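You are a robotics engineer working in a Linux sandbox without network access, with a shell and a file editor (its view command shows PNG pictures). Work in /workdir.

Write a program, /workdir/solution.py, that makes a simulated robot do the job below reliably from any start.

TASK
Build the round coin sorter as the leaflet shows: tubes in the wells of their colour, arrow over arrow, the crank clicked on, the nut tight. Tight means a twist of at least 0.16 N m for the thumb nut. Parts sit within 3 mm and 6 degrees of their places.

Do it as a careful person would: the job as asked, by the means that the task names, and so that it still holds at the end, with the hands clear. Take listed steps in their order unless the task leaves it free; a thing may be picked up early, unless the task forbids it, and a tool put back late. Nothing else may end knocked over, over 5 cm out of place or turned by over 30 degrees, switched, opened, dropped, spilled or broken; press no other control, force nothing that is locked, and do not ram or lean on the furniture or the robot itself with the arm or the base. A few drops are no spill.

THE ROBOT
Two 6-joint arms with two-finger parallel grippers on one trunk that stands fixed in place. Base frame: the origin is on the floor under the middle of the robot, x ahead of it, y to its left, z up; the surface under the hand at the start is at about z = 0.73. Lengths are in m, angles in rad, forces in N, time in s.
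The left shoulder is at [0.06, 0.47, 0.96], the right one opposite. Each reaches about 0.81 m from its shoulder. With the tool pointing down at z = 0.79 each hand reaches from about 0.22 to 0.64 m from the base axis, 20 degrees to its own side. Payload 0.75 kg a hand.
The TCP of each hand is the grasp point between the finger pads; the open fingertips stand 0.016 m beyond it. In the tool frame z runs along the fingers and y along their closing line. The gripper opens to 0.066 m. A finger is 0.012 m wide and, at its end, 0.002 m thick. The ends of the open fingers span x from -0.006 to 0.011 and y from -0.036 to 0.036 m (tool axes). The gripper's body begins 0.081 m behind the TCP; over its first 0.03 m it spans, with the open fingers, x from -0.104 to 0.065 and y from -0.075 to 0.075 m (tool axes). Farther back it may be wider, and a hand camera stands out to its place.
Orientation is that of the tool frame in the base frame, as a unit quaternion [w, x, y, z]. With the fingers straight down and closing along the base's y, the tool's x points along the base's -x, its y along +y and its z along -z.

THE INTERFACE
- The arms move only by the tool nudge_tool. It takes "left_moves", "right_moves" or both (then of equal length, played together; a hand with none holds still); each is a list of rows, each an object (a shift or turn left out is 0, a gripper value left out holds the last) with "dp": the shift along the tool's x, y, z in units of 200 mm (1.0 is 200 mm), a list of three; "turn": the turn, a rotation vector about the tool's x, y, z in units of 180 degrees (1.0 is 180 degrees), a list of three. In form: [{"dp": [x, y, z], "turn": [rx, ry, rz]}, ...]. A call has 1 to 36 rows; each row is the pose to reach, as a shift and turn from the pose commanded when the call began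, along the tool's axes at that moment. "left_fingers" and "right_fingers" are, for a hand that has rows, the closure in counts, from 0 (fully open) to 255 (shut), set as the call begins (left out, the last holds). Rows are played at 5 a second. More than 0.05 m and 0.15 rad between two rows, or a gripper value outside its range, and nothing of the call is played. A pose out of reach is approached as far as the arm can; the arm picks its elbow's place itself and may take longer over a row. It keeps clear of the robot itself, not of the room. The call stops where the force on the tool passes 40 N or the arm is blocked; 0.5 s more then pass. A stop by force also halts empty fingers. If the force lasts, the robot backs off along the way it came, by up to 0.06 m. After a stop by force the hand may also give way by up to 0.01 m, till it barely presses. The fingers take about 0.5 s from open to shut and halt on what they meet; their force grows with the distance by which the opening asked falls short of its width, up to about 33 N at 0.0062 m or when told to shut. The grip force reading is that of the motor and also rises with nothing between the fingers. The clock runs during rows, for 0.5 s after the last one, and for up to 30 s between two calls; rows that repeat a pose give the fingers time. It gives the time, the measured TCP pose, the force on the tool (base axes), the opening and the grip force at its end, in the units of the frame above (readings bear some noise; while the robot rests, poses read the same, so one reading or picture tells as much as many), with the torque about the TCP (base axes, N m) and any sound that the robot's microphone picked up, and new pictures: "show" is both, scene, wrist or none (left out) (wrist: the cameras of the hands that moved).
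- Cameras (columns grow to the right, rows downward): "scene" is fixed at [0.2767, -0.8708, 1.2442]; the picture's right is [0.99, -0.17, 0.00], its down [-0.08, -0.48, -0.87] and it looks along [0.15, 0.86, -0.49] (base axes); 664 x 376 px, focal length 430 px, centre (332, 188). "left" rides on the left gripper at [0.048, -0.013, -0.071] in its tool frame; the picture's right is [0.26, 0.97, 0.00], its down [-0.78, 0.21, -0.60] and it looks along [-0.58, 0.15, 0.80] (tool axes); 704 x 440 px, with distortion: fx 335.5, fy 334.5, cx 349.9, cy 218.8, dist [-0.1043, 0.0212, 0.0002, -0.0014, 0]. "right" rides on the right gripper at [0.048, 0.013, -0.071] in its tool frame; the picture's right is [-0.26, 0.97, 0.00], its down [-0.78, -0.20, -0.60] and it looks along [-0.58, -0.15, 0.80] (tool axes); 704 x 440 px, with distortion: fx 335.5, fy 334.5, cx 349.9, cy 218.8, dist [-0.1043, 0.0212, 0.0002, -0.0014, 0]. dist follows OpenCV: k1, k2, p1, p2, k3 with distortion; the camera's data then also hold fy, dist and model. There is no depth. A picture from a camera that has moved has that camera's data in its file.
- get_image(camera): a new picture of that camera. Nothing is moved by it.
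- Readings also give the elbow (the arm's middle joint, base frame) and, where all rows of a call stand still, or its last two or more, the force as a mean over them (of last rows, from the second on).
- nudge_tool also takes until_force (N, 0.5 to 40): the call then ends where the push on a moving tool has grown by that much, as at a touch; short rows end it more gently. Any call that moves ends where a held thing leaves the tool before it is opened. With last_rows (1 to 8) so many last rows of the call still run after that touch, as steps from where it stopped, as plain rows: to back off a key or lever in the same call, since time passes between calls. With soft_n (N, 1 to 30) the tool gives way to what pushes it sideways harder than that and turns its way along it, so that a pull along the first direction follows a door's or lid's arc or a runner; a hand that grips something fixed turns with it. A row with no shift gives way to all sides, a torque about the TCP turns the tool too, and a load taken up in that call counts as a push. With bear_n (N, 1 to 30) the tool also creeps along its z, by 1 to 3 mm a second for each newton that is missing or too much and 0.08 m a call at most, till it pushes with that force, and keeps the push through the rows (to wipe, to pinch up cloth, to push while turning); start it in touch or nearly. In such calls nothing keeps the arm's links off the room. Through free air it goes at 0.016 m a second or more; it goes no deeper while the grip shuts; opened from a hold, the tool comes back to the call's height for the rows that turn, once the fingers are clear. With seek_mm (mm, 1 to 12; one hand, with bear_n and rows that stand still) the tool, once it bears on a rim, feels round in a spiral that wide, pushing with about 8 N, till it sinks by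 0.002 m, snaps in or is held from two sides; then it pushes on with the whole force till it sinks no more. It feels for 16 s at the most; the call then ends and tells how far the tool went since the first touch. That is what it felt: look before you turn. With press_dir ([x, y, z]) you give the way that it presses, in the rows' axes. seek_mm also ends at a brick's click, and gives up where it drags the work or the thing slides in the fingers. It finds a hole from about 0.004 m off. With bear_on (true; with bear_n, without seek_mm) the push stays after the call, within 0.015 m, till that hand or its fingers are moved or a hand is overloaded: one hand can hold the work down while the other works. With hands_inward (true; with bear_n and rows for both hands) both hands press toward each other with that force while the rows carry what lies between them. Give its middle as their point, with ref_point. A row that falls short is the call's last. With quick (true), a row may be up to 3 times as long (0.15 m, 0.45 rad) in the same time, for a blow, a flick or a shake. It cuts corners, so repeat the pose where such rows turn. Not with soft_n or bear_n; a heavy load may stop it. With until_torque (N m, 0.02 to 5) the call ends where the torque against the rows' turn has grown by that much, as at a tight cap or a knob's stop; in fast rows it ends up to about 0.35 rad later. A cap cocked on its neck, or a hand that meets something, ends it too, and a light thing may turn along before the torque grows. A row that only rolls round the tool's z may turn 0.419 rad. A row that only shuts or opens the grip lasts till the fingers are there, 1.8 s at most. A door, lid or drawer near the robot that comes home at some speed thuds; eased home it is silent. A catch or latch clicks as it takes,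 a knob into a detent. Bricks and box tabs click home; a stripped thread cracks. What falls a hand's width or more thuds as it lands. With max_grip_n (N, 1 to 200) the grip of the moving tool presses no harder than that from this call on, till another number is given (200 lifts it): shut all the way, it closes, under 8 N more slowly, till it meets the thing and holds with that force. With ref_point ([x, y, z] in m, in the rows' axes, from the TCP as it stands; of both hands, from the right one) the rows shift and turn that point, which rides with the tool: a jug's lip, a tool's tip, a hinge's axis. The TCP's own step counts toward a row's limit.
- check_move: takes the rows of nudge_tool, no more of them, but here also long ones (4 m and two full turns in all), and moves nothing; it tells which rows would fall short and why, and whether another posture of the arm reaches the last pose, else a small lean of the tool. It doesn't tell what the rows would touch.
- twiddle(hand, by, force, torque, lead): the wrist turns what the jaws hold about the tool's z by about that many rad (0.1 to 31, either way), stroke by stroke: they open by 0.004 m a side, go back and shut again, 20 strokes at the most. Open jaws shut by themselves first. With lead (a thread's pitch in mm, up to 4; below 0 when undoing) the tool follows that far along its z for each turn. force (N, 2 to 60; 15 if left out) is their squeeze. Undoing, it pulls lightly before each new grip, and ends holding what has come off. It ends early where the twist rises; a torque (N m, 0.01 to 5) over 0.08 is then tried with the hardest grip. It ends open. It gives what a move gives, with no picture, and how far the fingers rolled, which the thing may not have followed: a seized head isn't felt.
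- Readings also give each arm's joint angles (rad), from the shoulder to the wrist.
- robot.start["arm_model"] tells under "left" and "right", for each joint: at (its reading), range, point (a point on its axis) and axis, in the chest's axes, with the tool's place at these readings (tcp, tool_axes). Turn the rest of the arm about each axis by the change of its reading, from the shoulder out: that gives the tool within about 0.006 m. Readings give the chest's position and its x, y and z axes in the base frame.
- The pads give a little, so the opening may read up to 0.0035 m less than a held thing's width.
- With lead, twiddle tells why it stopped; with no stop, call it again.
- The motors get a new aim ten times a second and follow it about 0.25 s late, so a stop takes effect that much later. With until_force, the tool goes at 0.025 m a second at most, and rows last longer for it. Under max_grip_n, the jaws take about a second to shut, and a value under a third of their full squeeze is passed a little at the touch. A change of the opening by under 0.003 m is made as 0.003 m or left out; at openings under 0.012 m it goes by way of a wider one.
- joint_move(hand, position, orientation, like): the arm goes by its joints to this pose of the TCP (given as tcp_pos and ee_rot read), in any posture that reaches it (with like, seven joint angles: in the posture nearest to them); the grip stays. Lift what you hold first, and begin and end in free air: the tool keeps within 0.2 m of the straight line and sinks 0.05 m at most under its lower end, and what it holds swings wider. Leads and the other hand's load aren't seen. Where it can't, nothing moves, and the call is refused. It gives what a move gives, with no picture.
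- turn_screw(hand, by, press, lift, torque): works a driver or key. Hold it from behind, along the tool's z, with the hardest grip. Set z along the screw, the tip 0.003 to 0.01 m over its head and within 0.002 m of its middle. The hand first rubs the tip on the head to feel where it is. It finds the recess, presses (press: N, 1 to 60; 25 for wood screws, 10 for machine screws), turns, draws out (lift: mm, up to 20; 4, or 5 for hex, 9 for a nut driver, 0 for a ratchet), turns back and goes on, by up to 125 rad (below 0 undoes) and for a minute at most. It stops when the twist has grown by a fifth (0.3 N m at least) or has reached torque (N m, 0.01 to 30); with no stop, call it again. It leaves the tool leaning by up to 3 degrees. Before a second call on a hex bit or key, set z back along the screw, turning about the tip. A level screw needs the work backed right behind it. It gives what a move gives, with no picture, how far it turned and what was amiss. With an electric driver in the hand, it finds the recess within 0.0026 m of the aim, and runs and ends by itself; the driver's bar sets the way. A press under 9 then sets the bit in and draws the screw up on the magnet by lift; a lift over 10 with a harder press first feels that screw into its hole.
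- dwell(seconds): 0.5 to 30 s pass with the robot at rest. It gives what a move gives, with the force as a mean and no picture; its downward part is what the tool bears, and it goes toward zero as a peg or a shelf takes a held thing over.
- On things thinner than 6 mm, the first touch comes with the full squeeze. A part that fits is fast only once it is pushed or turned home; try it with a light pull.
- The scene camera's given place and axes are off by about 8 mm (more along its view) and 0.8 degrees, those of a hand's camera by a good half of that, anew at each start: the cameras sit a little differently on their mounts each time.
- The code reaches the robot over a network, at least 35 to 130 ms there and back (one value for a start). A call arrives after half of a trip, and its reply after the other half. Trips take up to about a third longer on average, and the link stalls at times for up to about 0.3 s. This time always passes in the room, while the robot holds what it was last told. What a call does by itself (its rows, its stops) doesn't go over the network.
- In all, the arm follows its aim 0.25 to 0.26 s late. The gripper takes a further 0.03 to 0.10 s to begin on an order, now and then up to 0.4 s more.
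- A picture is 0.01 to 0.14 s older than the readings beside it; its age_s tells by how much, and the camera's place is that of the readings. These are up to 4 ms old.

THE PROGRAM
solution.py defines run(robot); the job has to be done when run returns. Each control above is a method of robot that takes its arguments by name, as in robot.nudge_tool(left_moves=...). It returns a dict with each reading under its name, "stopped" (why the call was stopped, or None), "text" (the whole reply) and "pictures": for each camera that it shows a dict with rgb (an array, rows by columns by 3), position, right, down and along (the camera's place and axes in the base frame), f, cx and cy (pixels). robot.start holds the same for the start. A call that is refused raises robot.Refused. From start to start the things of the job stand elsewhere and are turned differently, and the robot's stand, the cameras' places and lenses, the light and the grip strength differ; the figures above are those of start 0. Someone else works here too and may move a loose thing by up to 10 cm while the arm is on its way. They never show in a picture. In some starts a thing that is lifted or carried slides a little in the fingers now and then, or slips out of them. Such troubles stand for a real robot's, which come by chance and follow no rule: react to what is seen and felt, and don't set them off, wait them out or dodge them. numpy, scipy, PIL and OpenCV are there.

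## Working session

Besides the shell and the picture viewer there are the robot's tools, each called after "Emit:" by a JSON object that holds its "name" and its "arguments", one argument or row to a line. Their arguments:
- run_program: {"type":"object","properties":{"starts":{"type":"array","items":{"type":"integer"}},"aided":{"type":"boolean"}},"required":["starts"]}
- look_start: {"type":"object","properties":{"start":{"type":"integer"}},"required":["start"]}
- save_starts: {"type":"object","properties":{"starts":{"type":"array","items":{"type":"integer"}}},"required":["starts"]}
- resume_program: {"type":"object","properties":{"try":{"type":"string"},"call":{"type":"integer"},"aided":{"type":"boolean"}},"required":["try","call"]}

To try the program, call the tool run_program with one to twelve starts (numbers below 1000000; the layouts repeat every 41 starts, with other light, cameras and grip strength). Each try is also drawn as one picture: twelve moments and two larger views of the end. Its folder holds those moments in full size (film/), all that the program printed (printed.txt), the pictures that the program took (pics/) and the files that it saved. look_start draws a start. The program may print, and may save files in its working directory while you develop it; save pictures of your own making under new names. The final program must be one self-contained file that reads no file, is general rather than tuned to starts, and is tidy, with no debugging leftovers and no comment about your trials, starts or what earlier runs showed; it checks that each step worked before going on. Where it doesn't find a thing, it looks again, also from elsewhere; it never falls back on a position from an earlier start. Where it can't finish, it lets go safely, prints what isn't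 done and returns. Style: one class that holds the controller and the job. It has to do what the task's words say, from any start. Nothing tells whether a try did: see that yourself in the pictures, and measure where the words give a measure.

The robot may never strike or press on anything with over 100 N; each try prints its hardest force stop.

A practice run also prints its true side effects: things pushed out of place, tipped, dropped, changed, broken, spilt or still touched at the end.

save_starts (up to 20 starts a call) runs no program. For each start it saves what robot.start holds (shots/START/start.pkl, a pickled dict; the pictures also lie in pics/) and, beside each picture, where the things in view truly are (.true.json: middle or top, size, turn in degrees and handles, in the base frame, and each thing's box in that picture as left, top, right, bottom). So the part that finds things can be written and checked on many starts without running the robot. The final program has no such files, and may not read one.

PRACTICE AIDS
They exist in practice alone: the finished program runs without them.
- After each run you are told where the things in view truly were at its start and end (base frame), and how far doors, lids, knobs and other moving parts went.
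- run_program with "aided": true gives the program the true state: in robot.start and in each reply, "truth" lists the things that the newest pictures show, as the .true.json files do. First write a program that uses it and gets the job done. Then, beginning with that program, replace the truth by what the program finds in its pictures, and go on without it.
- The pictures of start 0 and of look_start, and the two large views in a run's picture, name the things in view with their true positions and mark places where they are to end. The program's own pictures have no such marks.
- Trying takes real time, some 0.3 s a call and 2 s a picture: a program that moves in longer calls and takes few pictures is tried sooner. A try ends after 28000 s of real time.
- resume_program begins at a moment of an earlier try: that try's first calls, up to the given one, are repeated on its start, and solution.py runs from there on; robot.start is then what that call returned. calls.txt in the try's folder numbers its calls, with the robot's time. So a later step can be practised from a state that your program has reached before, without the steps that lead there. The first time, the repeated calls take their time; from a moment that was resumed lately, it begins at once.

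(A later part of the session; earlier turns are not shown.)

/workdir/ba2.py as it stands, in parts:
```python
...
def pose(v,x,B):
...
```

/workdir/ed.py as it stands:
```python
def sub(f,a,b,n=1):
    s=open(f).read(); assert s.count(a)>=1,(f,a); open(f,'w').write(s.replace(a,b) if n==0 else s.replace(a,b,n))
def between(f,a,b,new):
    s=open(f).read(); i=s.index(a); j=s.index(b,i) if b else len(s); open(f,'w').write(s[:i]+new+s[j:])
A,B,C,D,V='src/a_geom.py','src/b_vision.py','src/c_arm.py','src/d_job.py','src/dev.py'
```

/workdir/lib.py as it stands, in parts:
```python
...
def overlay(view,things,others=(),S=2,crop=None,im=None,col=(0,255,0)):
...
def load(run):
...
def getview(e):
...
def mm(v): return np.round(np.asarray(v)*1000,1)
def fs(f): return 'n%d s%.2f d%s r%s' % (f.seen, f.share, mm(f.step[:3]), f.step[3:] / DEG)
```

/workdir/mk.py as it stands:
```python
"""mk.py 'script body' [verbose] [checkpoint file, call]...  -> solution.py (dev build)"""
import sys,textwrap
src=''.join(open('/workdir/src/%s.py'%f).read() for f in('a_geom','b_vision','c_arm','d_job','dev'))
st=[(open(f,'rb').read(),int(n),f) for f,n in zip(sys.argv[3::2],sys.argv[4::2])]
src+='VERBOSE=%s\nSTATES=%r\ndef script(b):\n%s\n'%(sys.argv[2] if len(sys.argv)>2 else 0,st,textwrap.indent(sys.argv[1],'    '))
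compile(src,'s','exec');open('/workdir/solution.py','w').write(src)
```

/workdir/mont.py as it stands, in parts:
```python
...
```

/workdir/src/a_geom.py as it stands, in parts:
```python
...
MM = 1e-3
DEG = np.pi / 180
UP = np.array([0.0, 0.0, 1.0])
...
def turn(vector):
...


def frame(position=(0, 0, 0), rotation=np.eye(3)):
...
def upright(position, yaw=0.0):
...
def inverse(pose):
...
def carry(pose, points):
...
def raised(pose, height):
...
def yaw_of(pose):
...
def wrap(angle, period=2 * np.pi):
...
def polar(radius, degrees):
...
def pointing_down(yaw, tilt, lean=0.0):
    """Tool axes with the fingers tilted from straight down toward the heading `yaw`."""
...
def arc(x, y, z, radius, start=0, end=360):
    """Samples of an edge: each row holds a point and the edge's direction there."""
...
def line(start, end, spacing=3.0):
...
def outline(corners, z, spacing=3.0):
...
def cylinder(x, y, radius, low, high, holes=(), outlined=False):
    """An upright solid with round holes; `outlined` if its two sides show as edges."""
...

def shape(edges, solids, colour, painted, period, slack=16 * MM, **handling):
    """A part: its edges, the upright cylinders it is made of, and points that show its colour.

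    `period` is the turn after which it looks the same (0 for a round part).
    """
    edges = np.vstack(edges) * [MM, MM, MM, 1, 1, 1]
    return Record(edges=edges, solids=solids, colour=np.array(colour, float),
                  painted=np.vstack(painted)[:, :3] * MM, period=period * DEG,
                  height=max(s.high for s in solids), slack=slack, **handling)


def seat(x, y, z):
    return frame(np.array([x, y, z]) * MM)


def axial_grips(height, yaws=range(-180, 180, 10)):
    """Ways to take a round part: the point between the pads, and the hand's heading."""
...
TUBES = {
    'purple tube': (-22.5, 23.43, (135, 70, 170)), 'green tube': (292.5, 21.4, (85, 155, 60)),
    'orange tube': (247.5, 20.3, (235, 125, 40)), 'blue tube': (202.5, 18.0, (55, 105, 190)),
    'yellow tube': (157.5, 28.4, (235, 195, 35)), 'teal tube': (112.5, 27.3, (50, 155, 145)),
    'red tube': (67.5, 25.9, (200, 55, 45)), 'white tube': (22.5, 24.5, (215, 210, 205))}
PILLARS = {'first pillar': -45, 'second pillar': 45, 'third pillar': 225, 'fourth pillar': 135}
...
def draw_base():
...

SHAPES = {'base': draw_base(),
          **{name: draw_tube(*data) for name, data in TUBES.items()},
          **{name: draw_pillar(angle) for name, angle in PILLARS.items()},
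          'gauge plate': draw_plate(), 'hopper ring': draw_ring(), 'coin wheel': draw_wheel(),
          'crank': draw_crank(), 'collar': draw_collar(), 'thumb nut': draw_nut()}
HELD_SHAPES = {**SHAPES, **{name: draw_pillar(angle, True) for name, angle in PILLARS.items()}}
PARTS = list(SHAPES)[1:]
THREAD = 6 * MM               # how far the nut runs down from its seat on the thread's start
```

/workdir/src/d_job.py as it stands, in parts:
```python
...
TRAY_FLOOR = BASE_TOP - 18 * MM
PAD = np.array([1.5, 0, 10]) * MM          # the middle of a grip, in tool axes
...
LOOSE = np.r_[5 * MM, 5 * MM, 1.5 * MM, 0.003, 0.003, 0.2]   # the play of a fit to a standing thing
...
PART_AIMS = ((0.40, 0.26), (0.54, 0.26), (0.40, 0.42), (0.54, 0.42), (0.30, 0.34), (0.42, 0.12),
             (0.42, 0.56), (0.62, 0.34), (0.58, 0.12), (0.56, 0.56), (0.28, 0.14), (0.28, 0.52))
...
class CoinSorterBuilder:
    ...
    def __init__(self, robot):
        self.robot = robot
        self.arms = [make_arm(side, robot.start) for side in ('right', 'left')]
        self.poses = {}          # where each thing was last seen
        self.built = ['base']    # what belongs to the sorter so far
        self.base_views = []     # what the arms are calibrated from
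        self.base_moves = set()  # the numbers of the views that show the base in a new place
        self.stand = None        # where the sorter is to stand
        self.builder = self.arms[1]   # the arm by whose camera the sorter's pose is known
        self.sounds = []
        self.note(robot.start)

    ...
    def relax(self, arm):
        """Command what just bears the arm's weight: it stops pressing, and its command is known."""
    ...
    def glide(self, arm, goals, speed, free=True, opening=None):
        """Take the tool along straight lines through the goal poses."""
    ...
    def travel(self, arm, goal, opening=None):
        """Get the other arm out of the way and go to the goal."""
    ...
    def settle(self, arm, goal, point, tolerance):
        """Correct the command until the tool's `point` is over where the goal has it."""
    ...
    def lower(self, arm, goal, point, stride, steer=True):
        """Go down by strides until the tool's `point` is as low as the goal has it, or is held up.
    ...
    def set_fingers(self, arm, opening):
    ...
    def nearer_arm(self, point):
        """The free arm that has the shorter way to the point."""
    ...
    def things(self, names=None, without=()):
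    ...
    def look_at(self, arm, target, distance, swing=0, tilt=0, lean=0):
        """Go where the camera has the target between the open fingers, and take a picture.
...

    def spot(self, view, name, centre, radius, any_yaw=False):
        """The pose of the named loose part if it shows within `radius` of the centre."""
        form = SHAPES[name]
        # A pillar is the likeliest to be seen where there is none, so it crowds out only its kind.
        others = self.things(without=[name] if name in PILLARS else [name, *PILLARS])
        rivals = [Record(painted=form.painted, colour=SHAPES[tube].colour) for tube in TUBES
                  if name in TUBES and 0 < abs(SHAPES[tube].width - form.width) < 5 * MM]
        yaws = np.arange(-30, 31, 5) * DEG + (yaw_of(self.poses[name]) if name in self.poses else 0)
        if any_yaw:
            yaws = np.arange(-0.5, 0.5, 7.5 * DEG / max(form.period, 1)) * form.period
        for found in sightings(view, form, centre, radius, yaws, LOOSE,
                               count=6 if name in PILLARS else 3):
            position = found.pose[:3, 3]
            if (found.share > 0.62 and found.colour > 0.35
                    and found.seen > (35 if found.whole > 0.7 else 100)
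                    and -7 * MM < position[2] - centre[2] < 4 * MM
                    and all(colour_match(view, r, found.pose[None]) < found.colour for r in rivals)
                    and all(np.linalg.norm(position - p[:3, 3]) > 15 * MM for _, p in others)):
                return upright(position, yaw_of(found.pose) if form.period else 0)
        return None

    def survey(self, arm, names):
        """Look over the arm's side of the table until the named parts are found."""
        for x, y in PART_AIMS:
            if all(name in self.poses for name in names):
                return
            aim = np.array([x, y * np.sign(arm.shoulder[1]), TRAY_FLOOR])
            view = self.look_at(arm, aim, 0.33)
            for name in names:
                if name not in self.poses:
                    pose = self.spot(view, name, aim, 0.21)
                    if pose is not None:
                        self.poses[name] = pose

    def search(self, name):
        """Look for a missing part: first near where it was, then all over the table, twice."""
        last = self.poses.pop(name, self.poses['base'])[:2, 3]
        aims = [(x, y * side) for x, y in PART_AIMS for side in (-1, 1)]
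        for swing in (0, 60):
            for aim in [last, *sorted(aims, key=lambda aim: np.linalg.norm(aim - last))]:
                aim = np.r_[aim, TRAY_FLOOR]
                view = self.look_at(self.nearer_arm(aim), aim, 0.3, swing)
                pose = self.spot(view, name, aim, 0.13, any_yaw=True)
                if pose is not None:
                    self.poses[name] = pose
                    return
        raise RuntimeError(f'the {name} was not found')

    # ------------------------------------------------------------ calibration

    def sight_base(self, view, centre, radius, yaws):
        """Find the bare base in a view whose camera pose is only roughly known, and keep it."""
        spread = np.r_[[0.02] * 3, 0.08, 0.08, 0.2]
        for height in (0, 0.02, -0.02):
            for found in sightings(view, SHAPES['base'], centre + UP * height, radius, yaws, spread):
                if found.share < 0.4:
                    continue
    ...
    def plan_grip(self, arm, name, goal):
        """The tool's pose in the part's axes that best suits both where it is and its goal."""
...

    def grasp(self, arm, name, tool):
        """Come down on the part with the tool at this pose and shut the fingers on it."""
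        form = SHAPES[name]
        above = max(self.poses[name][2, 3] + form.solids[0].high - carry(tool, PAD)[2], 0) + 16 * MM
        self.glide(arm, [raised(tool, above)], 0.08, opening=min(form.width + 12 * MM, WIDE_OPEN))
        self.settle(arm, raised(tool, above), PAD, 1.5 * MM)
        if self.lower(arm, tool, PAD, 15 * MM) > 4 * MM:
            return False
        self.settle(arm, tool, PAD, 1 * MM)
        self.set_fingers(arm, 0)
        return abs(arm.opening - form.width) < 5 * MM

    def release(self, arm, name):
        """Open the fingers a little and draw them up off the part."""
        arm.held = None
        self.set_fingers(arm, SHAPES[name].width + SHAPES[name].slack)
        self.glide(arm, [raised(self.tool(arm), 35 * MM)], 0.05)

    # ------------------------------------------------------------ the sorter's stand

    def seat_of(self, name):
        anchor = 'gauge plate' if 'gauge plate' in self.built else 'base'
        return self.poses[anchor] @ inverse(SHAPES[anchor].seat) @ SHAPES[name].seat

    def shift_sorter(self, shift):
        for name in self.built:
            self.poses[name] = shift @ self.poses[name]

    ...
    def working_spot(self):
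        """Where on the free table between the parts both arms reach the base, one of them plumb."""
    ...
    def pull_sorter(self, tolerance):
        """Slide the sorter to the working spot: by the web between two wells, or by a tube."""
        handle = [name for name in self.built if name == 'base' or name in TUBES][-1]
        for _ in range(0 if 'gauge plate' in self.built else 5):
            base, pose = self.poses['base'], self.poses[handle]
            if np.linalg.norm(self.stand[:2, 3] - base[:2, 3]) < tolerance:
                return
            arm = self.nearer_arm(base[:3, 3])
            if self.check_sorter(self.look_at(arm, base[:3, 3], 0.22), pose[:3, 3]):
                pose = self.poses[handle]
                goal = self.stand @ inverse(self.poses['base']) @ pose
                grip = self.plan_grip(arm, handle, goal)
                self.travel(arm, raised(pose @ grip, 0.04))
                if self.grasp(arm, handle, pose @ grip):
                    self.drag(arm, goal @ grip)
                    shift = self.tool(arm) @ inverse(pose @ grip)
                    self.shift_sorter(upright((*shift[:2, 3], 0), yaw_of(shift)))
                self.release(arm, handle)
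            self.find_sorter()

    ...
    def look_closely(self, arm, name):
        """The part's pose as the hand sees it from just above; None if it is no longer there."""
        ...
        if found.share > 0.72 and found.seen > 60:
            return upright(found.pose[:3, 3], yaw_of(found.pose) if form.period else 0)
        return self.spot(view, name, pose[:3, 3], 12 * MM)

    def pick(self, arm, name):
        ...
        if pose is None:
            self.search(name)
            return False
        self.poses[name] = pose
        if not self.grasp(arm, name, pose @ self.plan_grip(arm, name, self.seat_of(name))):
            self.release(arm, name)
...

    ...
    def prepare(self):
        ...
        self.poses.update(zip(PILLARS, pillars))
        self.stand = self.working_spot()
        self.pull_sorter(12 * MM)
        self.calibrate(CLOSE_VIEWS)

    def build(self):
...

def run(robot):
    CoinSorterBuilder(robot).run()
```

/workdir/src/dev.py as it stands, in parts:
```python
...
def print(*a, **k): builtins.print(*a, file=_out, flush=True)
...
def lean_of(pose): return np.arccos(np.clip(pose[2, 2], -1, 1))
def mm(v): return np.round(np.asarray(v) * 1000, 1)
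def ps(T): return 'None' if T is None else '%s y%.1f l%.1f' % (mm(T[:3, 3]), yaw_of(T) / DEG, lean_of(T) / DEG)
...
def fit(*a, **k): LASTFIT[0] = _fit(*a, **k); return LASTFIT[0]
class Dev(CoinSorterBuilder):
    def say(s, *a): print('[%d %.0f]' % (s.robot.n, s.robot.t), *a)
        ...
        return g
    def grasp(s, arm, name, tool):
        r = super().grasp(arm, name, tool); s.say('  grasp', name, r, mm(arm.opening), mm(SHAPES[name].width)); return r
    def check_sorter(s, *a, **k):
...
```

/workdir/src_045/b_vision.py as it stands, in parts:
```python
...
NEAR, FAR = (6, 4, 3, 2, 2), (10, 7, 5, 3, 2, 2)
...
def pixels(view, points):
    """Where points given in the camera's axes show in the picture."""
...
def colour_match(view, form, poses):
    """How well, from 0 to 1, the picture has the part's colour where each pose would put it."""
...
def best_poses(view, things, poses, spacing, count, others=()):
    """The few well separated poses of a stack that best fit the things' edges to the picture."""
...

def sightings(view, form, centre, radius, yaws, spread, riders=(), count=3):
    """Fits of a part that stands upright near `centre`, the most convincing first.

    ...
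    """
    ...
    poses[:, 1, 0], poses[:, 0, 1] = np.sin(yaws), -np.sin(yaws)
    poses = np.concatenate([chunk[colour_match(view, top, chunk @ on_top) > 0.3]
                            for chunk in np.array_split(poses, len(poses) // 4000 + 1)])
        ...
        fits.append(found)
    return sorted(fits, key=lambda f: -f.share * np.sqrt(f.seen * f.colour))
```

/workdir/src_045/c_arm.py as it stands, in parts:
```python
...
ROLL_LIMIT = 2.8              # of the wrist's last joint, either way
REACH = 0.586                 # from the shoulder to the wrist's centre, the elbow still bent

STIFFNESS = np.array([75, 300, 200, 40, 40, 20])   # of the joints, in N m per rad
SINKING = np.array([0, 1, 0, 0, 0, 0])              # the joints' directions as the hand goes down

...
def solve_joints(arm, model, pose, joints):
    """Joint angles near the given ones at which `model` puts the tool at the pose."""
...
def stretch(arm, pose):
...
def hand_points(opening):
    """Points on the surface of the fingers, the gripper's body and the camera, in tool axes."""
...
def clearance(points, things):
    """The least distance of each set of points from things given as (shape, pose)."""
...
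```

View /workdir/v/m.png

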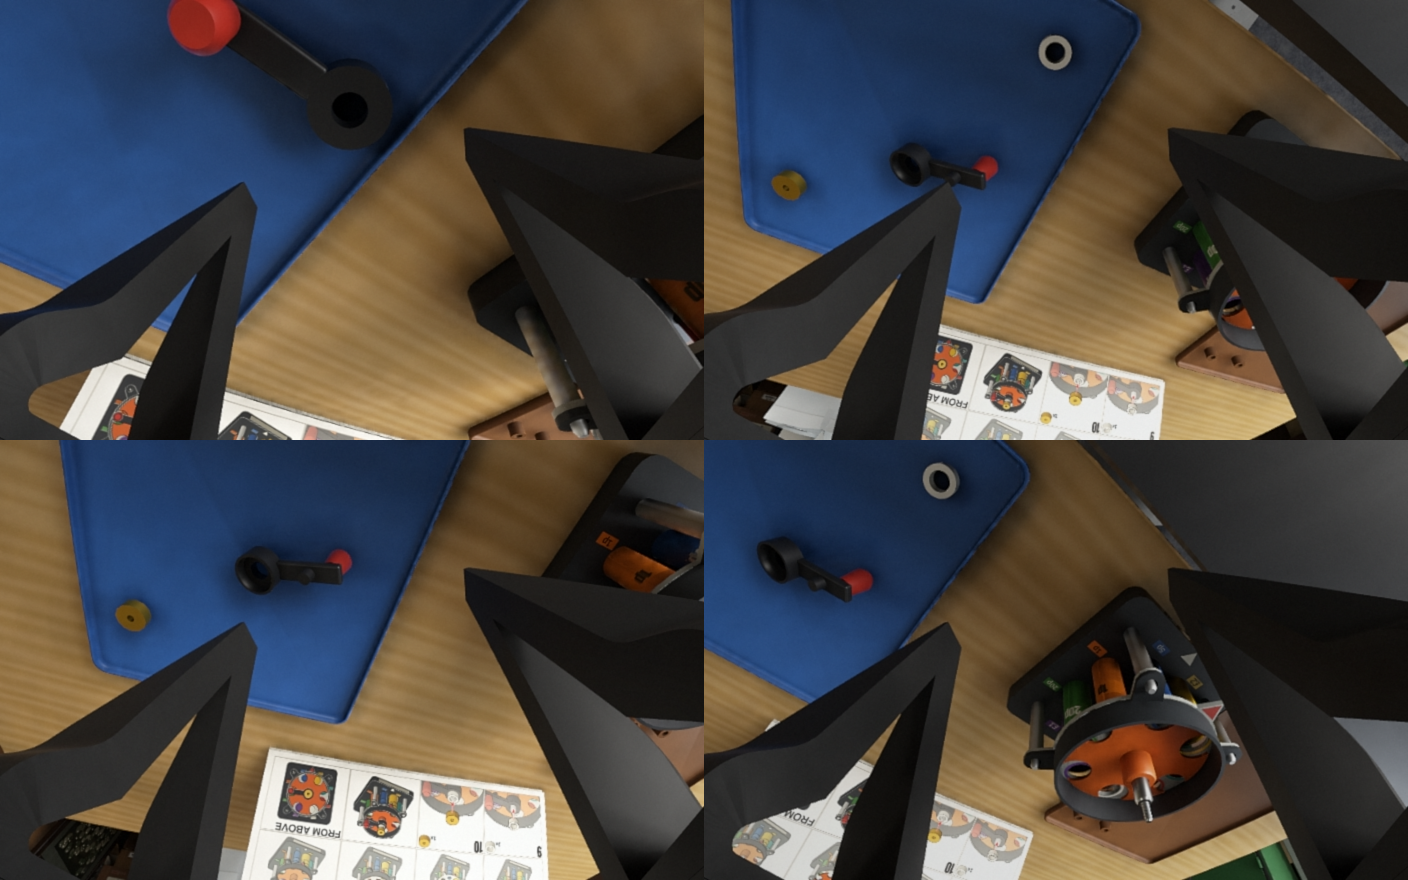

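```bash
cd /workdir && sed -n 368,400p runs/045_start98/log.txt | cut -c1-170; python3 - <<'E'
from lib import *
L=load('045_start98')
N=[n for n in L if n>=542][:3]; print(N)
ims=[]
for n in N[:3]:
    e=L[n]; v=getview(e); im=cv2.imread(e['file'])
    nxt=L[min(k for k in L if k>n)]
    p=nxt['poses']['thumb nut'] if not e['held'] else e['tool']@e['grip']
    uv=pixels(v,carry(inverse(v.camera)@p,[[0,0,.007]]))[0]; h=[40,80,110][len(ims)]
    c=np.clip(uv.astype(int),h,[704-h,440-h])
    ims.append(cv2.resize(im[c[1]-h:c[1]+h,c[0]-h:c[0]+h],(460,460),interpolation=cv2.INTER_CUBIC))
L=load('046_start140'); r=[]
for n,c in ((461,(240,170)),(463,(293,130)),(465,(110,130))):
    im=cv2.imread(L[n]['file']); h=70
    r.append(cv2.resize((255*(im[c[1]-h:c[1]+h,c[0]-h:c[0]+h]/255)**.6).astype(np.uint8),(460,460),interpolation=cv2.INTER_CUBIC))
cv2.imwrite('v/m.png',np.vstack([np.hstack(ims),np.hstack(r)]))
E
```

```text
[531 912]   plan thumb nut right yaw 45 tilt 20 stretch 0.459 0.565
[533 917]   plan thumb nut right yaw 45 tilt 20 stretch 0.456 0.565
[536 920]    settle 2 [0.1 0.7 0.5] [ 0.4  0.4 -0.1]
[538 923]    lower (0.015,) [-2.2 -0.7 -1.3] [-0.2  0.7  0.3] off [  2.1  -2.5 -12.    1.   -6.8   4.5] [-11.4, -3.7, 7.0] 0.0394
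[539 924]    settle 1 [ 0.1 -0.3 -1.4] [-0.1  0.2 -0. ]
[540 926]   grasp thumb nut True 26.9 27.4
   !! stopped 542 stopped in row 5 (right hand): the held thing left the tool; the commanded pose is now the measured one
[545 935]   spot thumb nut [ 544.1 -278.   731.9] y12.7 l0.0 
[545 935]   plan thumb nut right yaw 45 tilt 20 stretch 0.465 0.565
[547 939]   plan thumb nut right yaw 45 tilt 20 stretch 0.466 0.565
[548 940]    settle 0 [ 0.6 -0.2  0.5] [ 0.1 -0.1 -0.2]
[552 945]    lower (0.015,) [2.  1.  2.4] [-0.  -0.4  0.1] off [ 0.5  9.4 -9.7 -2.3 -1.2  3.1] [-14.7, -5.3, 12.5] 0.0391
[559 952]    settle 7 [-0.1  0.   2.2] [-0.7  0.7  0.4]
[560 954]   grasp thumb nut True 26.9 27.4
[564 963]   grip n62 s0.81 d[ 0.9 -2.  -0.1] r[-0.2  0.   0.6]
[564 963]   sorter n447 s0.79 d[-0.3  0.1 -0.1] r[ 0.  -0.   0.1] 
[566 965]    settle 2 [-1.2 -1.1 -5.9] [ 0.5  0.8 -0. ]
[568 967]    lower (0.004,) [-0.2 -0.  -1.1] [ 0.6  0.5 -0.1] off [  2.3  -9.4 -11.8  -1.6   4.1  -1.7] [-2.1, -5.5, -0.2] 0.0262
[568 967]    settle 0 [-0.2 -0.  -1.1] [ 0.6  0.5 -0.1]
[570 970]    lower (0.005,) [-0.8 -0.2  0.2] [ 0.4  0.5 -0. ] off [ 0.4 -6.  -8.4  1.6 -0.5 -1.7] [-1.8, -5.4, 2.1] 0.0262
[571 970]   grip n62 s0.81 d[-0.  0.  0.] r[-0.2 -0.1 -0.1]
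[571 970]   sorter n422 s0.78 d[-0.2 -0.1 -0. ] r[ 0. -0.  0.] 
[575 975]   sorter n913 s0.80 d[ 0.8 -0.   0.1] r[ 0.  -0.  -0.1] 
[577 979]   sorter n811 s0.70 d[-0.2  0.1 -0.3] r[ 0. -0. -0.] 
[579 985]   sorter n826 s0.79 d[-0.   0.  -0.2] r[0.1 0.  0. ] 
[579 985] INSPECT thumb nut None [-1.2  0.   0.5] [0.6 0.4 0.3] real 1217
[579 985] == checkpoint screw
[582 993]   sorter n892 s0.64 d[-0.8  0.1  0.2] r[ 0.1 -0.  -0. ] 
[584 998]    roll -2.80 q6 -2.799 True [ 2.2  1.8 41.5] T 0.0 [-5.4, 6.5, 0.6] 43.5
[588 1003]    settle 3 [-1.  -0.2 -2.8] [-0.1  0.4 -0.3]
[589 1004]    grip_nut left True 26.2
[590 1010]    roll 2.40 q6 2.402 True [0.5 1.  7.8] T 0.02 [0.9, -0.1, 4.9] 26.2
[592 1015]    roll -2.80 q6 -2.793 True [-0.7 -0.3  7. ] T -0.09 [3.5, -4.8, 4.5] 43.2
[545, 547, 564]
```

View /workdir/v/m.png

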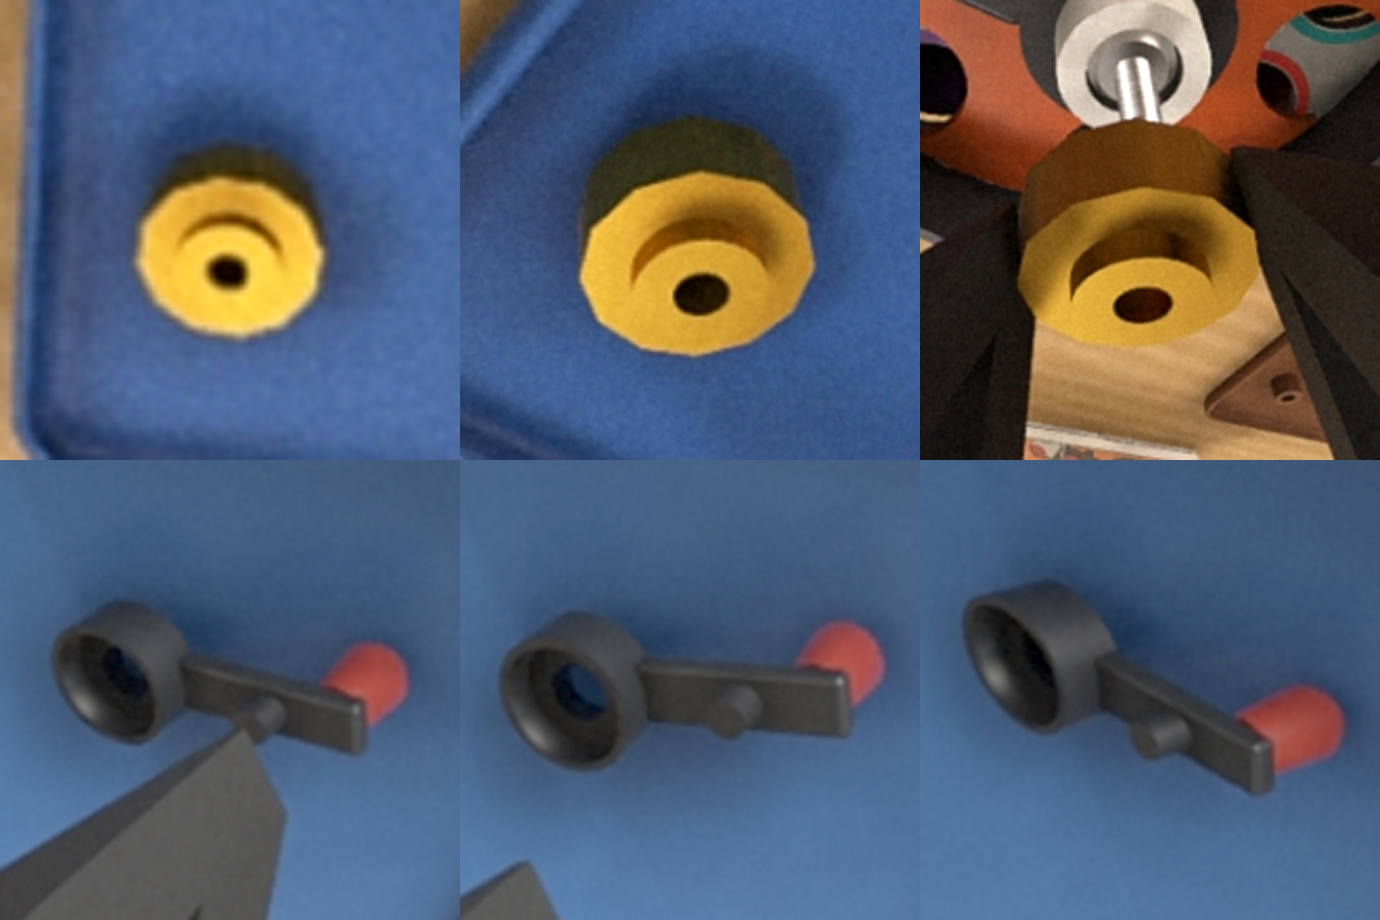

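```bash
cd /workdir && cat > t40.py <<'E'
from lib import *
L=load('046_start140')
def under(inner=15.3,py=-40,pr=5,zb=8,w=7.7,end=-67):
    edges=[arc(0,0,0,18),arc(0,0,0,inner),arc(0,0,16,18),arc(0,py,0,pr),arc(0,-60,35.7,10),arc(0,-60,40.8,7)]
    edges+=[line((x,-14,z),(x,-70,z)) for x in(-w,w) for z in(zb,14.4)]+[line((-w,end,zb),(w,end,zb))]
    solids=[cylinder(0,0,18,0,16,(),True),cylinder(0,-60,10,18,37,(),True),cylinder(0,py,pr,0,8)]+[cylinder(0,-y,7.7,8,14.4) for y in range(22,64,8)]
    return shape(edges,solids,(210,55,50),[arc(0,-60,32,3)[::2]],360)
F=under()
V=[getview(L[n]) for n in(461,463,465)]
v=V[1]
best=[]
for roll in list(range(-150,-80,10))+list(range(90,160,10)):
  for pitch in(-10,0,10):
    R=turn([pitch*DEG,0,0])@turn([0,roll*DEG,0])
    pts=np.vstack([arc(0,0,0,18),arc(0,0,16,18),arc(0,-60,35.7,10),arc(0,-60,40.8,7)])[:,:3]*MM@R.T
    rest=frame([0,0,-pts[:,2].min()],R)
    x,y=np.mgrid[-.04:.04:.003,-.04:.04:.003].reshape(2,-1)
    P=np.array([upright((.392+a,-.33+b,.734),yw*DEG)@rest for yw in range(60,200,8) for a,b in zip(x,y)]+[upright((.392+a,-.33+b,.734),yw*DEG)@rest for yw in range(-120,20,8) for a,b in zip(x[:0],y)])
    P=P[colour_match(v,F,P)>.3]
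    if not len(P): continue
    for p in best_poses(v,[(F,np.eye(4))],P,.003,2):
        f=fit(v,[(F,p)],np.r_[.005,.005,.002,.1,.1,.2],reaches=(8,6,4,3,2,2)); best.append((f.share*f.seen**.5,roll,pitch,f))
best.sort(key=lambda b:-b[0])
for b in best[:5]: print(b[:3],fs(b[3]),mm(b[3].pose[:3,3]),Rotation.from_matrix(b[3].pose[:3,:3]).as_euler('ZXY',degrees=True))
P=best[0][3].pose; ims=[]
for v in V:
    f=fit(v,[(F,P)],np.r_[.005,.005,.003,.1,.1,.2]); print(fs(f),mm(f.pose[:3,3]),Rotation.from_matrix(f.pose[:3,:3]).as_euler('ZXY',degrees=True))
    v.image=255*(v.image/255)**.6
    ims.append(overlay(v,[(F,f.pose)],S=4,crop=240))
cv2.imwrite('v/m.png',np.hstack(ims))
E
time python3 t40.py
```

```text
(np.float64(9.708181111197138), 150, -10) n205 s0.68 d[ 6.2 -2.8 -5. ] r[ 14.24 -20.8    4.86] [ 397.2 -330.8  757.1] [-160.84  -19.1   174.32]
(np.float64(9.358965963312349), 140, -10) n205 s0.65 d[ 3.4  0.1 -2.2] r[ 14.2  -31.18  10.01] [ 397.4 -330.9  756.7] [-160.83  -19.08  174.16]
(np.float64(9.28912293373539), 150, 0) n205 s0.65 d[  8.3  -2.7 -13.9] r[ 22.31 -20.34  14.39] [ 396.3 -330.7  758.9] [-161.23  -18.92  173.87]
(np.float64(6.5652447802340355), 150, -10) n205 s0.46 d[-3.5 -1.1 -1.2] r[ 12.23 -14.54  -0.92] [ 396.5 -329.1  760.9] [-160.62  -17.3   168.07]
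(np.float64(5.369741448407811), 150, 10) n211 s0.37 d[ 3.  -1.9 -3. ] r[  7.92 -11.26  11.81] [ 385.  -326.9  779.9] [-177.23    1.56  160.92]
n200 s0.62 d[ 0.2 -1.6 -2.3] r[ 1.16 -1.85  0.82] [ 397.4 -332.4  754.8] [-159.27  -19.56  176.59]
n206 s0.65 d[ 0.4 -0.2 -1. ] r[ 1.17 -1.6   0.55] [ 397.6 -331.   756.1] [-159.62  -19.65  176.34]
n208 s0.64 d[ 1.6 -3.  -5. ] r[-1.82 -2.01 -1.07] [ 398.8 -333.8  752.1] [-161.48  -16.72  175.71]
real	0m7.997s
user	0m8.008s
sys	0m0.188s
```

View /workdir/v/m.png

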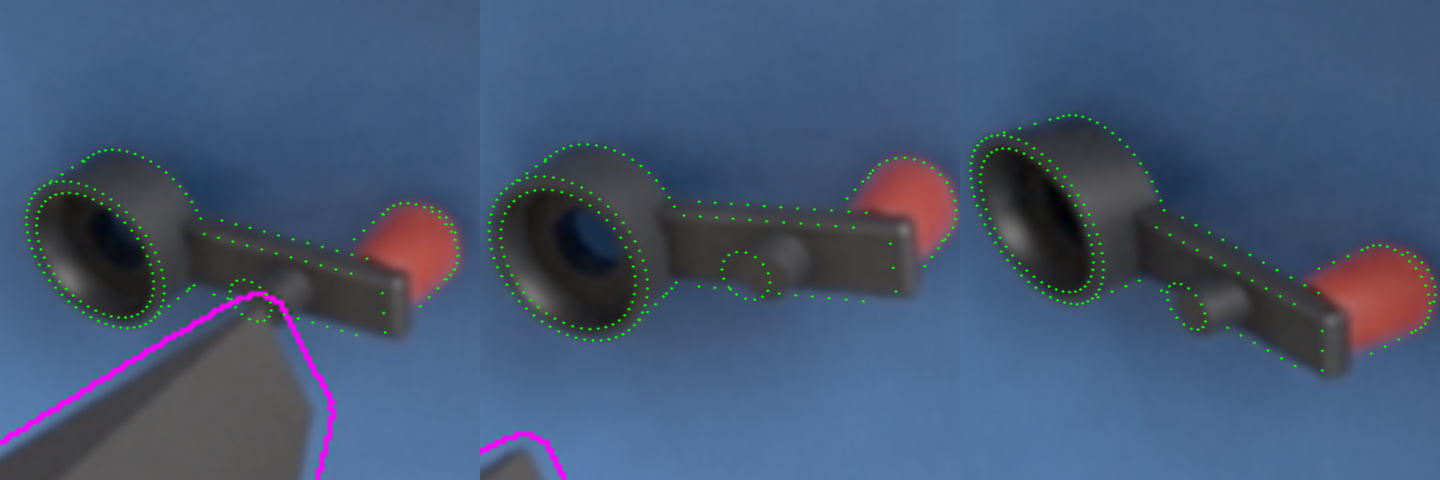

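```bash
cd /workdir && python3 - <<'E'
import pickle,numpy as np
s=pickle.load(open('runs/046_start140/start.pkl','rb'))
for k in('left','right'): print(s['arm_model'][k]['range'], np.round(s['arm_model'][k]['axis'],2).tolist())
E
cat > t41.py <<'E'
from lib import *
L=load('045_start98')
ims=[]
for r in (7.5,8,8.5):
  corners=[polar(14.1,a) for a in range(0,360,30)]
  F=shape([outline(corners,14.5,1),outline(corners,3.5,1),arc(0,0,0,3.25),arc(0,0,14.5,3.25),arc(0,0,0,r),arc(0,0,3.5,r)],[cylinder(0,0,13.75,3.5,14.5),cylinder(0,0,r,0,3.5)],(205,165,60),[arc(0,0,9,8.5)[::3]],30)
  for n in(545,547):
    v=getview(L[n]); p=L[547]['poses']['thumb nut']
    f=max((fit(v,[(F,upright((*p[:2,3],.734+.0145),y*DEG)@frame((0,0,0),turn([0,np.pi,0])))],np.r_[.005,.005,.002,.003,.003,.2],reaches=FAR) for y in(0,10,20)),key=lambda f:f.share)
    g=fit(v,[(SHAPES['thumb nut'],p)],np.r_[.005,.005,.0015,.003,.003,.2],reaches=FAR)
    print(r,n,fs(f),'| upright',fs(g))
    if r==8: ims.append(overlay(v,[(F,f.pose)],S=5,crop=240))
cv2.imwrite('v/m.png',np.hstack(ims))
E
python3 t41.py
```

```text
[[-3.05433, 3.05433], [-1.81514, 1.22173], [0.0, 0.0], [0.03491, 3.10669], [-3.05433, 3.05433], [-1.8326, 2.19911], [-3.05433, 3.05433]] [[0.0, 0.0, -1.0], [0.78, 0.62, 0.0], [0.0, 0.0, 0.0], [0.78, 0.62, 0.0], [-0.62, 0.78, 0.03], [0.78, 0.62, 0.0], [0.01, -0.01, 1.0]]
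[[-3.05433, 3.05433], [-1.81514, 1.22173], [0.0, 0.0], [0.03491, 3.10669], [-3.05433, 3.05433], [-1.8326, 2.19911], [-3.05433, 3.05433]] [[0.0, 0.0, 1.0], [-0.69, 0.73, 0.0], [0.0, 0.0, 0.0], [-0.69, 0.73, 0.0], [0.71, 0.68, -0.18], [-0.69, 0.73, -0.0], [-0.01, -0.01, -1.0]]
7.5 545 n123 s0.81 d[0.8 0.  0. ] r[-0.01 -0.07 11.83] | upright n87 s0.79 d[ 0.5 -0.  -0.9] r[-0.   -0.04 -0.01]
7.5 547 n122 s0.75 d[ 0.5  0.7 -1.3] r[ 0.1  -0.09  3.18] | upright n86 s0.84 d[ 0.5  0.7 -2.7] r[ 0.07 -0.04  0.54]
8 545 n126 s0.83 d[ 0.8  0.  -0. ] r[-0.   -0.03 -6.87] | upright n87 s0.79 d[ 0.5 -0.  -0.9] r[-0.   -0.04 -0.01]
8 547 n125 s0.86 d[ 0.5  0.7 -1.3] r[ 0.03 -0.01  3.13] | upright n86 s0.84 d[ 0.5  0.7 -2.7] r[ 0.07 -0.04  0.54]
8.5 545 n128 s0.80 d[ 0.9  0.  -0.1] r[-0.01 -0.01 12.03] | upright n87 s0.79 d[ 0.5 -0.  -0.9] r[-0.   -0.04 -0.01]
8.5 547 n126 s0.69 d[ 0.5  0.7 -1.3] r[ 0.04 -0.02 13.1 ] | upright n86 s0.84 d[ 0.5  0.7 -2.7] r[ 0.07 -0.04  0.54]
```

View /workdir/v/m.png

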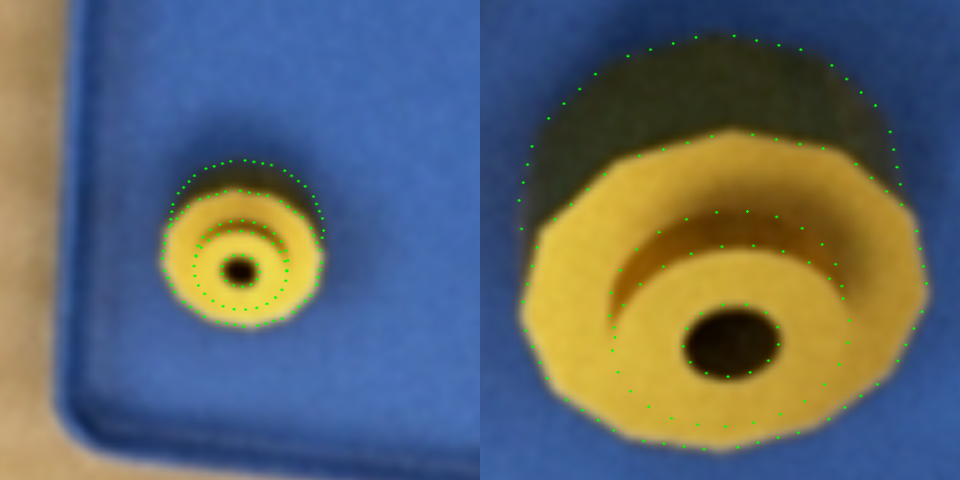

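```bash
cd /workdir && cp -r src src_046 && python3 - <<'E'
from ed import *
sub(A,'''    `period` is the turn after which it looks the same (0 for a round part).
    """
    edges = np.vstack(edges) * [MM, MM, MM, 1, 1, 1]
    return Record(edges=edges, solids=solids, colour=np.array(colour, float),
                  painted=np.vstack(painted)[:, :3] * MM, period=period * DEG,
                  height=max(s.high for s in solids), slack=slack, **handling)
''','''    `period` is the turn after which it looks the same (0 for a round part). A fallen part lies
    rolled about its own y axis and then pitched, by the degrees in `fallen`.
    """
    edges = np.vstack(edges) * [MM, MM, MM, 1, 1, 1]
    axes = turn([fallen[1] * DEG, 0, 0]) @ turn([0, fallen[0] * DEG, 0])
    return Record(edges=edges, solids=solids, colour=np.array(colour, float),
                  painted=np.vstack(painted)[:, :3] * MM, period=period * DEG,
                  height=max(s.high for s in solids), slack=slack,
                  rest=on_floor(edges, axes) if any(fallen) else np.eye(4), **handling)


def on_floor(edges, axes):
    """The pose in which a part with these edges, turned to these axes, touches the height 0."""
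    return frame(-UP * (edges[:, :3] @ axes[2]).min(), axes)
''')
sub(A,"slack=16 * MM, **handling","slack=16 * MM, fallen=(0, 0), **handling")
sub(A,'''SHAPES = {'base': draw_base(),''','''def draw_fallen_crank(roll, pitch):
    edges = [arc(0, 0, 0, 18), arc(0, 0, 0, 15.3), arc(0, 0, 16, 18), arc(0, -45, 0, 5),
             arc(0, -60, 35.7, 10), arc(0, -60, 40.8, 7)]
    edges += [line((x, -8, z), (x, -80, z)) for x in (-7.7, 7.7) for z in (8, 14.4)]
    solids = [cylinder(0, 0, 18, 0, 16, (), True), cylinder(0, -60, 10, 18, 37, (), True)]
    solids += [cylinder(0, -y, 7.7, 8, 14.4) for y in range(22, 64, 8)]
    # On its side it is taken by the knob; upside down the knob is covered, so by the arm.
    point, yaw, width = ((0, -60, 30), 0, 20) if abs(roll) < 150 else ((0, -34, 11), 90, 15.4)
    return shape(edges, solids, (210, 55, 50), [arc(0, -60, 32, 3)[::2]], 360, fallen=(roll, pitch),
                 grips=[(np.array(point) * MM, (yaw + flip) * DEG) for flip in (0, 180)],
                 width=width * MM)


def draw_fallen_nut(roll):
    corners = [polar(14.1, a) for a in range(15, 360, 30)]
    edges = [outline(corners, z, 1) for z in (3.5, 14.5)] + [arc(0, 0, z, 3.25) for z in (0, 14.5)]
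    return shape(edges + [arc(0, 0, z, 8) for z in (0, 3.5)],
                 [cylinder(0, 0, 13.75, 3.5, 14.5, (), True), cylinder(0, 0, 8, 0, 3.5)],
                 (205, 165, 60), [arc(0, 0, 9, 8.5)[::3]], 30 if roll == 180 else 360,
                 fallen=(roll, 0), grips=axial_grips(9, (0, 180)), width=27.4 * MM)


SHAPES = {'base': draw_base(),''')
sub(A,"PARTS = list(SHAPES)[1:]","""FALLEN_SHAPES = {'crank': [draw_fallen_crank(*angles) for angles in ((180, -19), (105, 0), (-105, 0))],
                 'thumb nut': [draw_fallen_nut(180), draw_fallen_nut(90)]}
PARTS = list(SHAPES)[1:]""")
sub(B,'''    poses = np.concatenate([chunk[colour''','''    poses = poses @ form.rest
    poses = np.concatenate([chunk[colour''')
sub(B,"Fits of a part that stands upright near `centre`","Fits of a part that rests near `centre`")
sub(D,'''    def grasp(self, arm, name, tool):
        """Come down on the part with the tool at this pose and shut the fingers on it."""
        form = SHAPES[name]
        above = max(self.poses[name][2, 3] + form.solids[0].high''','''    def grasp(self, arm, form, pose, grip):
        """Come down on a part with the tool at `grip` in its axes, and shut the fingers on it."""
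        tool = pose @ grip
        above = max(pose[2, 3] + form.solids[0].high''')
sub(D,"self.grasp(arm, handle, pose @ grip)","self.grasp(arm, SHAPES[handle], pose, grip)")
sub(D,"self.grasp(arm, name, pose @ self.plan_grip(arm, name, self.seat_of(name)))","self.grasp(arm, SHAPES[name], pose, self.plan_grip(arm, name, self.seat_of(name)))")
sub(V,'''    def grasp(s, arm, name, tool):
        r = super().grasp(arm, name, tool); s.say('  grasp', name, r, mm(arm.opening), mm(SHAPES[name].width)); return r''','''    def grasp(s, arm, form, *a):
        r = super().grasp(arm, form, *a); s.say('  grasp', nm(form), r, mm(arm.opening), mm(form.width)); return r
    def plan_turn(s, arm, form, pose):
        t = time.time(); r = super().plan_turn(arm, form, pose)
        s.say('  PLAN TURN', nm(form), ps(pose), '->', r and (ps(r[1]), 'tilts %.0f %.0f' % (180 - lean_of(pose @ r[0]) / DEG, 180 - lean_of(r[1] @ r[0]) / DEG)), '%.1f s' % (time.time() - t)); return r
    def recognise(s, view, name, *a):
        t = time.time(); r = super().recognise(view, name, *a)
        s.say('  recognise', name, r and (nm(r.form), fs(r), ps(r.pose), Rotation.from_matrix(r.pose[:3, :3]).as_euler('ZXY', degrees=True)), '%.1f s' % (time.time() - t)); return r''')
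sub(V,"def mm(v):","def nm(form): return next((k for k, v in SHAPES.items() if v is form), None) or 'fallen %.0f' % (np.sign(form.rest[0, 2]) * lean_of(form.rest) / DEG)\ndef mm(v):")
between(D,"    def spot(self","    def survey(",'''    def is_convincing(self, view, name, found):
        """Tell whether a fit shows the named part, loose on the table."""
        form, position = SHAPES[name], found.pose[:3, 3]
        # A pillar is the likeliest to be seen where there is none, so it crowds out only its kind.
        others = self.things(without=[name] if name in PILLARS else [name, *PILLARS])
        rivals = [Record(painted=form.painted, colour=SHAPES[tube].colour) for tube in TUBES
                  if name in TUBES and 0 < abs(SHAPES[tube].width - form.width) < 5 * MM]
        return (found.share > 0.62 and found.colour > 0.35 and -7 * MM < found.step[2] < 4 * MM
                and found.seen > (35 if found.whole > 0.7 else 100)
                and all(colour_match(view, r, found.pose[None]) < found.colour for r in rivals)
                and all(np.linalg.norm(position - p[:3, 3]) > 15 * MM for _, p in others))

    def spot(self, view, name, centre, radius):
        """The pose of the named loose part if it stands within `radius` of the centre."""
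        form = SHAPES[name]
        yaws = np.arange(-30, 31, 5) * DEG + (yaw_of(self.poses[name]) if name in self.poses else 0)
        for found in sightings(view, form, centre, radius, yaws, LOOSE,
                               count=6 if name in PILLARS else 3):
            if self.is_convincing(view, name, found):
                return standing(form, found.pose)
        return None

    def recognise(self, view, name, centre, radius):
        """The best fit of the named part near the centre, however it is turned or has fallen."""
        fits = []
        for form in [SHAPES[name], *FALLEN_SHAPES.get(name, ())]:
            yaws = np.arange(-0.5, 0.5, 7.5 * DEG / max(form.period, 1)) * form.period
            spread = LOOSE if form is SHAPES[name] else TUMBLED
            fits += [Record(form=form, **vars(found))
                     for found in sightings(view, form, centre, radius, yaws, spread, count=6)
                     if self.is_convincing(view, name, found)]
        return max(fits, key=merit, default=None)

''')
between(D,"    def search(self","    # ------------------------------------------------------------ calibration",'''    def search(self, name, last):
        """Look for a missing part: first near where it was, then all over the table, twice."""
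        aims = [(x, y * side) for x, y in PART_AIMS for side in (-1, 1)]
        for swing in (0, 60):
            for aim in [last, *sorted(aims, key=lambda aim: np.linalg.norm(aim - last))]:
                aim = np.r_[aim, TRAY_FLOOR]
                view = self.look_at(self.nearer_arm(aim), aim, 0.3, swing)
                found = self.recognise(view, name, aim, 0.13)
                if found and name in FALLEN_SHAPES:
                    # Which way up it lies shows only from close by.
                    aim = np.r_[found.pose[:2, 3], TRAY_FLOOR]
                    view = self.look_at(self.nearer_arm(aim), aim, 0.18, swing)
                    found = self.recognise(view, name, aim, 20 * MM)
                if found:
                    return found
        raise RuntimeError(f'the {name} was not found')

''')
sub(D,'''    # ------------------------------------------------------------ the sorter's stand
''','''    # ------------------------------------------------------------ lost parts

    def has_room(self, arm, tool, opening):
        """Tell whether the hand can be at this pose, however tilted, without touching anything."""
        local = np.vstack([hand_points(opening), WRIST_POINTS])
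        points = carry(tool, local)
        if ((points[:, 2] - TRAY_FLOOR < 0.1 * (16 * MM - local[:, 2])).any()
                or tool[0, 2] < -0.2 or stretch(arm, tool) > REACH
                or clearance(points, self.things()) < 3 * MM):
            return False
        joints = solve_joints(arm, true_forward, tool, arm.joints)
        return abs(joints[3]) < 1.7 and 0.35 < joints[4] < 2 and abs(wrap(joints[5])) < ROLL_LIMIT

    def plan_turn(self, arm, form, pose):
        """A grip on a fallen part, and the most upright pose in which it can set the part down."""
        options = []
        for spin in np.arange(0, 2 * np.pi - 0.1, form.period):
            spun = upright((0, 0, 0), spin)
            grips = [spun @ frame(point, pointing_down(yaw, tilt * DEG)) @ frame(-PAD - UP * 3 * MM)
                     for point, yaw in form.grips for tilt in range(-180, 180, 4)]
            grips = [grip for grip in grips if self.has_room(arm, pose @ grip, form.width + 12 * MM)]
            # The part's own y is the axis of the turn; it ends up along the table's x.
            axes = (pose @ spun)[:3, :3]
            axes = turn(UP * np.arctan2(-axes[1, 1], axes[0, 1])) @ axes
            for roll in range(-120, 121, 4):
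                end = on_floor(form.edges, axes @ turn([0, roll * DEG, 0])) @ inverse(spun)
                options += [(end[2, 2] + 0.01 * min(-(at @ grip)[2, 2] for at in (pose, end)), grip, end)
                            for grip in grips if (end @ grip)[2, 2] < -0.4]
        for _, grip, end in sorted(options, key=lambda option: -option[0]):
            for spot in (self.clearing, pose[:2, 3]):
                for yaw in (0, np.pi):
                    goal = upright((*spot, TRAY_FLOOR + 1 * MM), yaw) @ end
                    if self.has_room(arm, goal @ grip, form.width + 12 * MM):
                        return grip, goal
        return None

    def turn_over(self, form, pose):
        """Roll a fallen part toward upright by tilting the hand; returns where it then lies."""
        arm = self.nearer_arm(pose[:3, 3])
        plan = self.plan_turn(arm, form, pose)
        if plan is None:
            raise RuntimeError('a fallen part lies where the hand has no room')
        grip, goal = plan
        self.travel(arm, raised(pose @ grip, 0.06))
        if self.grasp(arm, form, pose, grip):
            pose, grip = goal, inverse(pose) @ self.tool(arm)
            self.glide(arm, [raised(self.tool(arm), 20 * MM)], 0.03, free=False)
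            self.travel(arm, raised(goal @ grip, 25 * MM))
            self.settle(arm, raised(goal @ grip, 25 * MM), PAD, 3 * MM)
            self.lower(arm, goal @ grip, PAD, 8 * MM)
        self.set_fingers(arm, form.width + form.slack)
        self.glide(arm, [self.tool(arm) @ frame(UP * -45 * MM)], 0.04)
        return pose

    def recover(self, name):
        """Find a missing part, and stand it up if it has fallen over."""
        pose = self.poses.pop(name, self.poses['base'])
        for _ in range(7):
            found = self.search(name, pose[:2, 3])
            if found.form is SHAPES[name]:
                self.poses[name] = standing(found.form, found.pose)
                return
            pose = self.turn_over(found.form, found.pose)
        raise RuntimeError(f'the {name} has fallen over and could not be stood up')

    # ------------------------------------------------------------ the sorter's stand
''')
sub(D,"self.search(name)","self.recover(name)",0)
sub(D,"return upright(found.pose[:3, 3], yaw_of(found.pose) if form.period else 0)","return standing(form, found.pose)")
sub(D,"SNUG =","TUMBLED = np.r_[LOOSE[:3], 0.1, 0.1, 0.2]                    # and to a fallen one\nSNUG =")
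sub(D,"        self.builder = self.arms[1]","        self.clearing = None     # a spot on a tray that is free once the big parts are in\n        self.builder = self.arms[1]")
sub(D,"        self.stand = self.working_spot()\n","""        self.stand = self.working_spot()
        big = [pose[:2, 3] for name, pose in self.poses.items() if name in ('gauge plate', 'hopper ring')]
        self.clearing = np.mean(big or [self.stand[:2, 3]], axis=0)
""")
sub(A,"def seat(x, y, z):",'''def standing(form, pose):
    return upright(pose[:3, 3], yaw_of(pose) if form.period else 0)


def seat(x, y, z):''')
sub(B,"    return sorted(fits, key=lambda f: -f.share * np.sqrt(f.seen * f.colour))",'''    return sorted(fits, key=merit, reverse=True)''')
sub(B,"def sightings(",'''def merit(found):
    return found.share * np.sqrt(found.seen * found.colour)


def sightings(''')
sub(C,"\nSTIFFNESS =","""WRIST_POINTS = np.array([(*polar(60, a), z) for a in range(0, 360, 45) for z in (-140, -200)]) * MM

STIFFNESS =""")
E
grep -n "checkpoint" runs/046_start140/log.txt | tail -3; grep -n "checkpoint" runs/045_start98/log.txt | tail -4; cat t30.py
```

```text
299:[412 760] == checkpoint coin wheel
318:[447 814] == checkpoint crank
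381:[567 1039] == checkpoint end
394:[579 985] == checkpoint screw
445:[646 1175] == checkpoint screw
496:[714 1362] == checkpoint screw
555:[779 1564] == checkpoint end
from lib import *
d=sorted(glob.glob('runs/*'))[-1]
print(open(d+'/log.txt').read()[-1800:])
L=load(d[5:])
ns=sorted(L); print(ns)
ims=[cv2.resize(cv2.imread(L[n]['file']),None,fx=.7,fy=.7) for n in ns[-6:]]
while len(ims)<6: ims.append(ims[0]*0)
cv2.imwrite('v/m.png',np.vstack([np.hstack(ims[i:i+3]) for i in (0,3)]))
```

```bash
cd /workdir && python3 - <<'E'
from ed import *
sub(V,"def run(robot):\n    t0","""def clearing(b, x, y):
    b.clearing = np.array([x, y])
    for a in b.arms: b.relax(a)
def run(robot):\n    t0""")
E
python3 mk.py "clearing(b,.388,-.348)
b.recover('crank')
b.say('DONE',ps(b.poses['crank']))" 1 runs/046_start140/ck_crank.pkl 459
```

```text
(no output)
```

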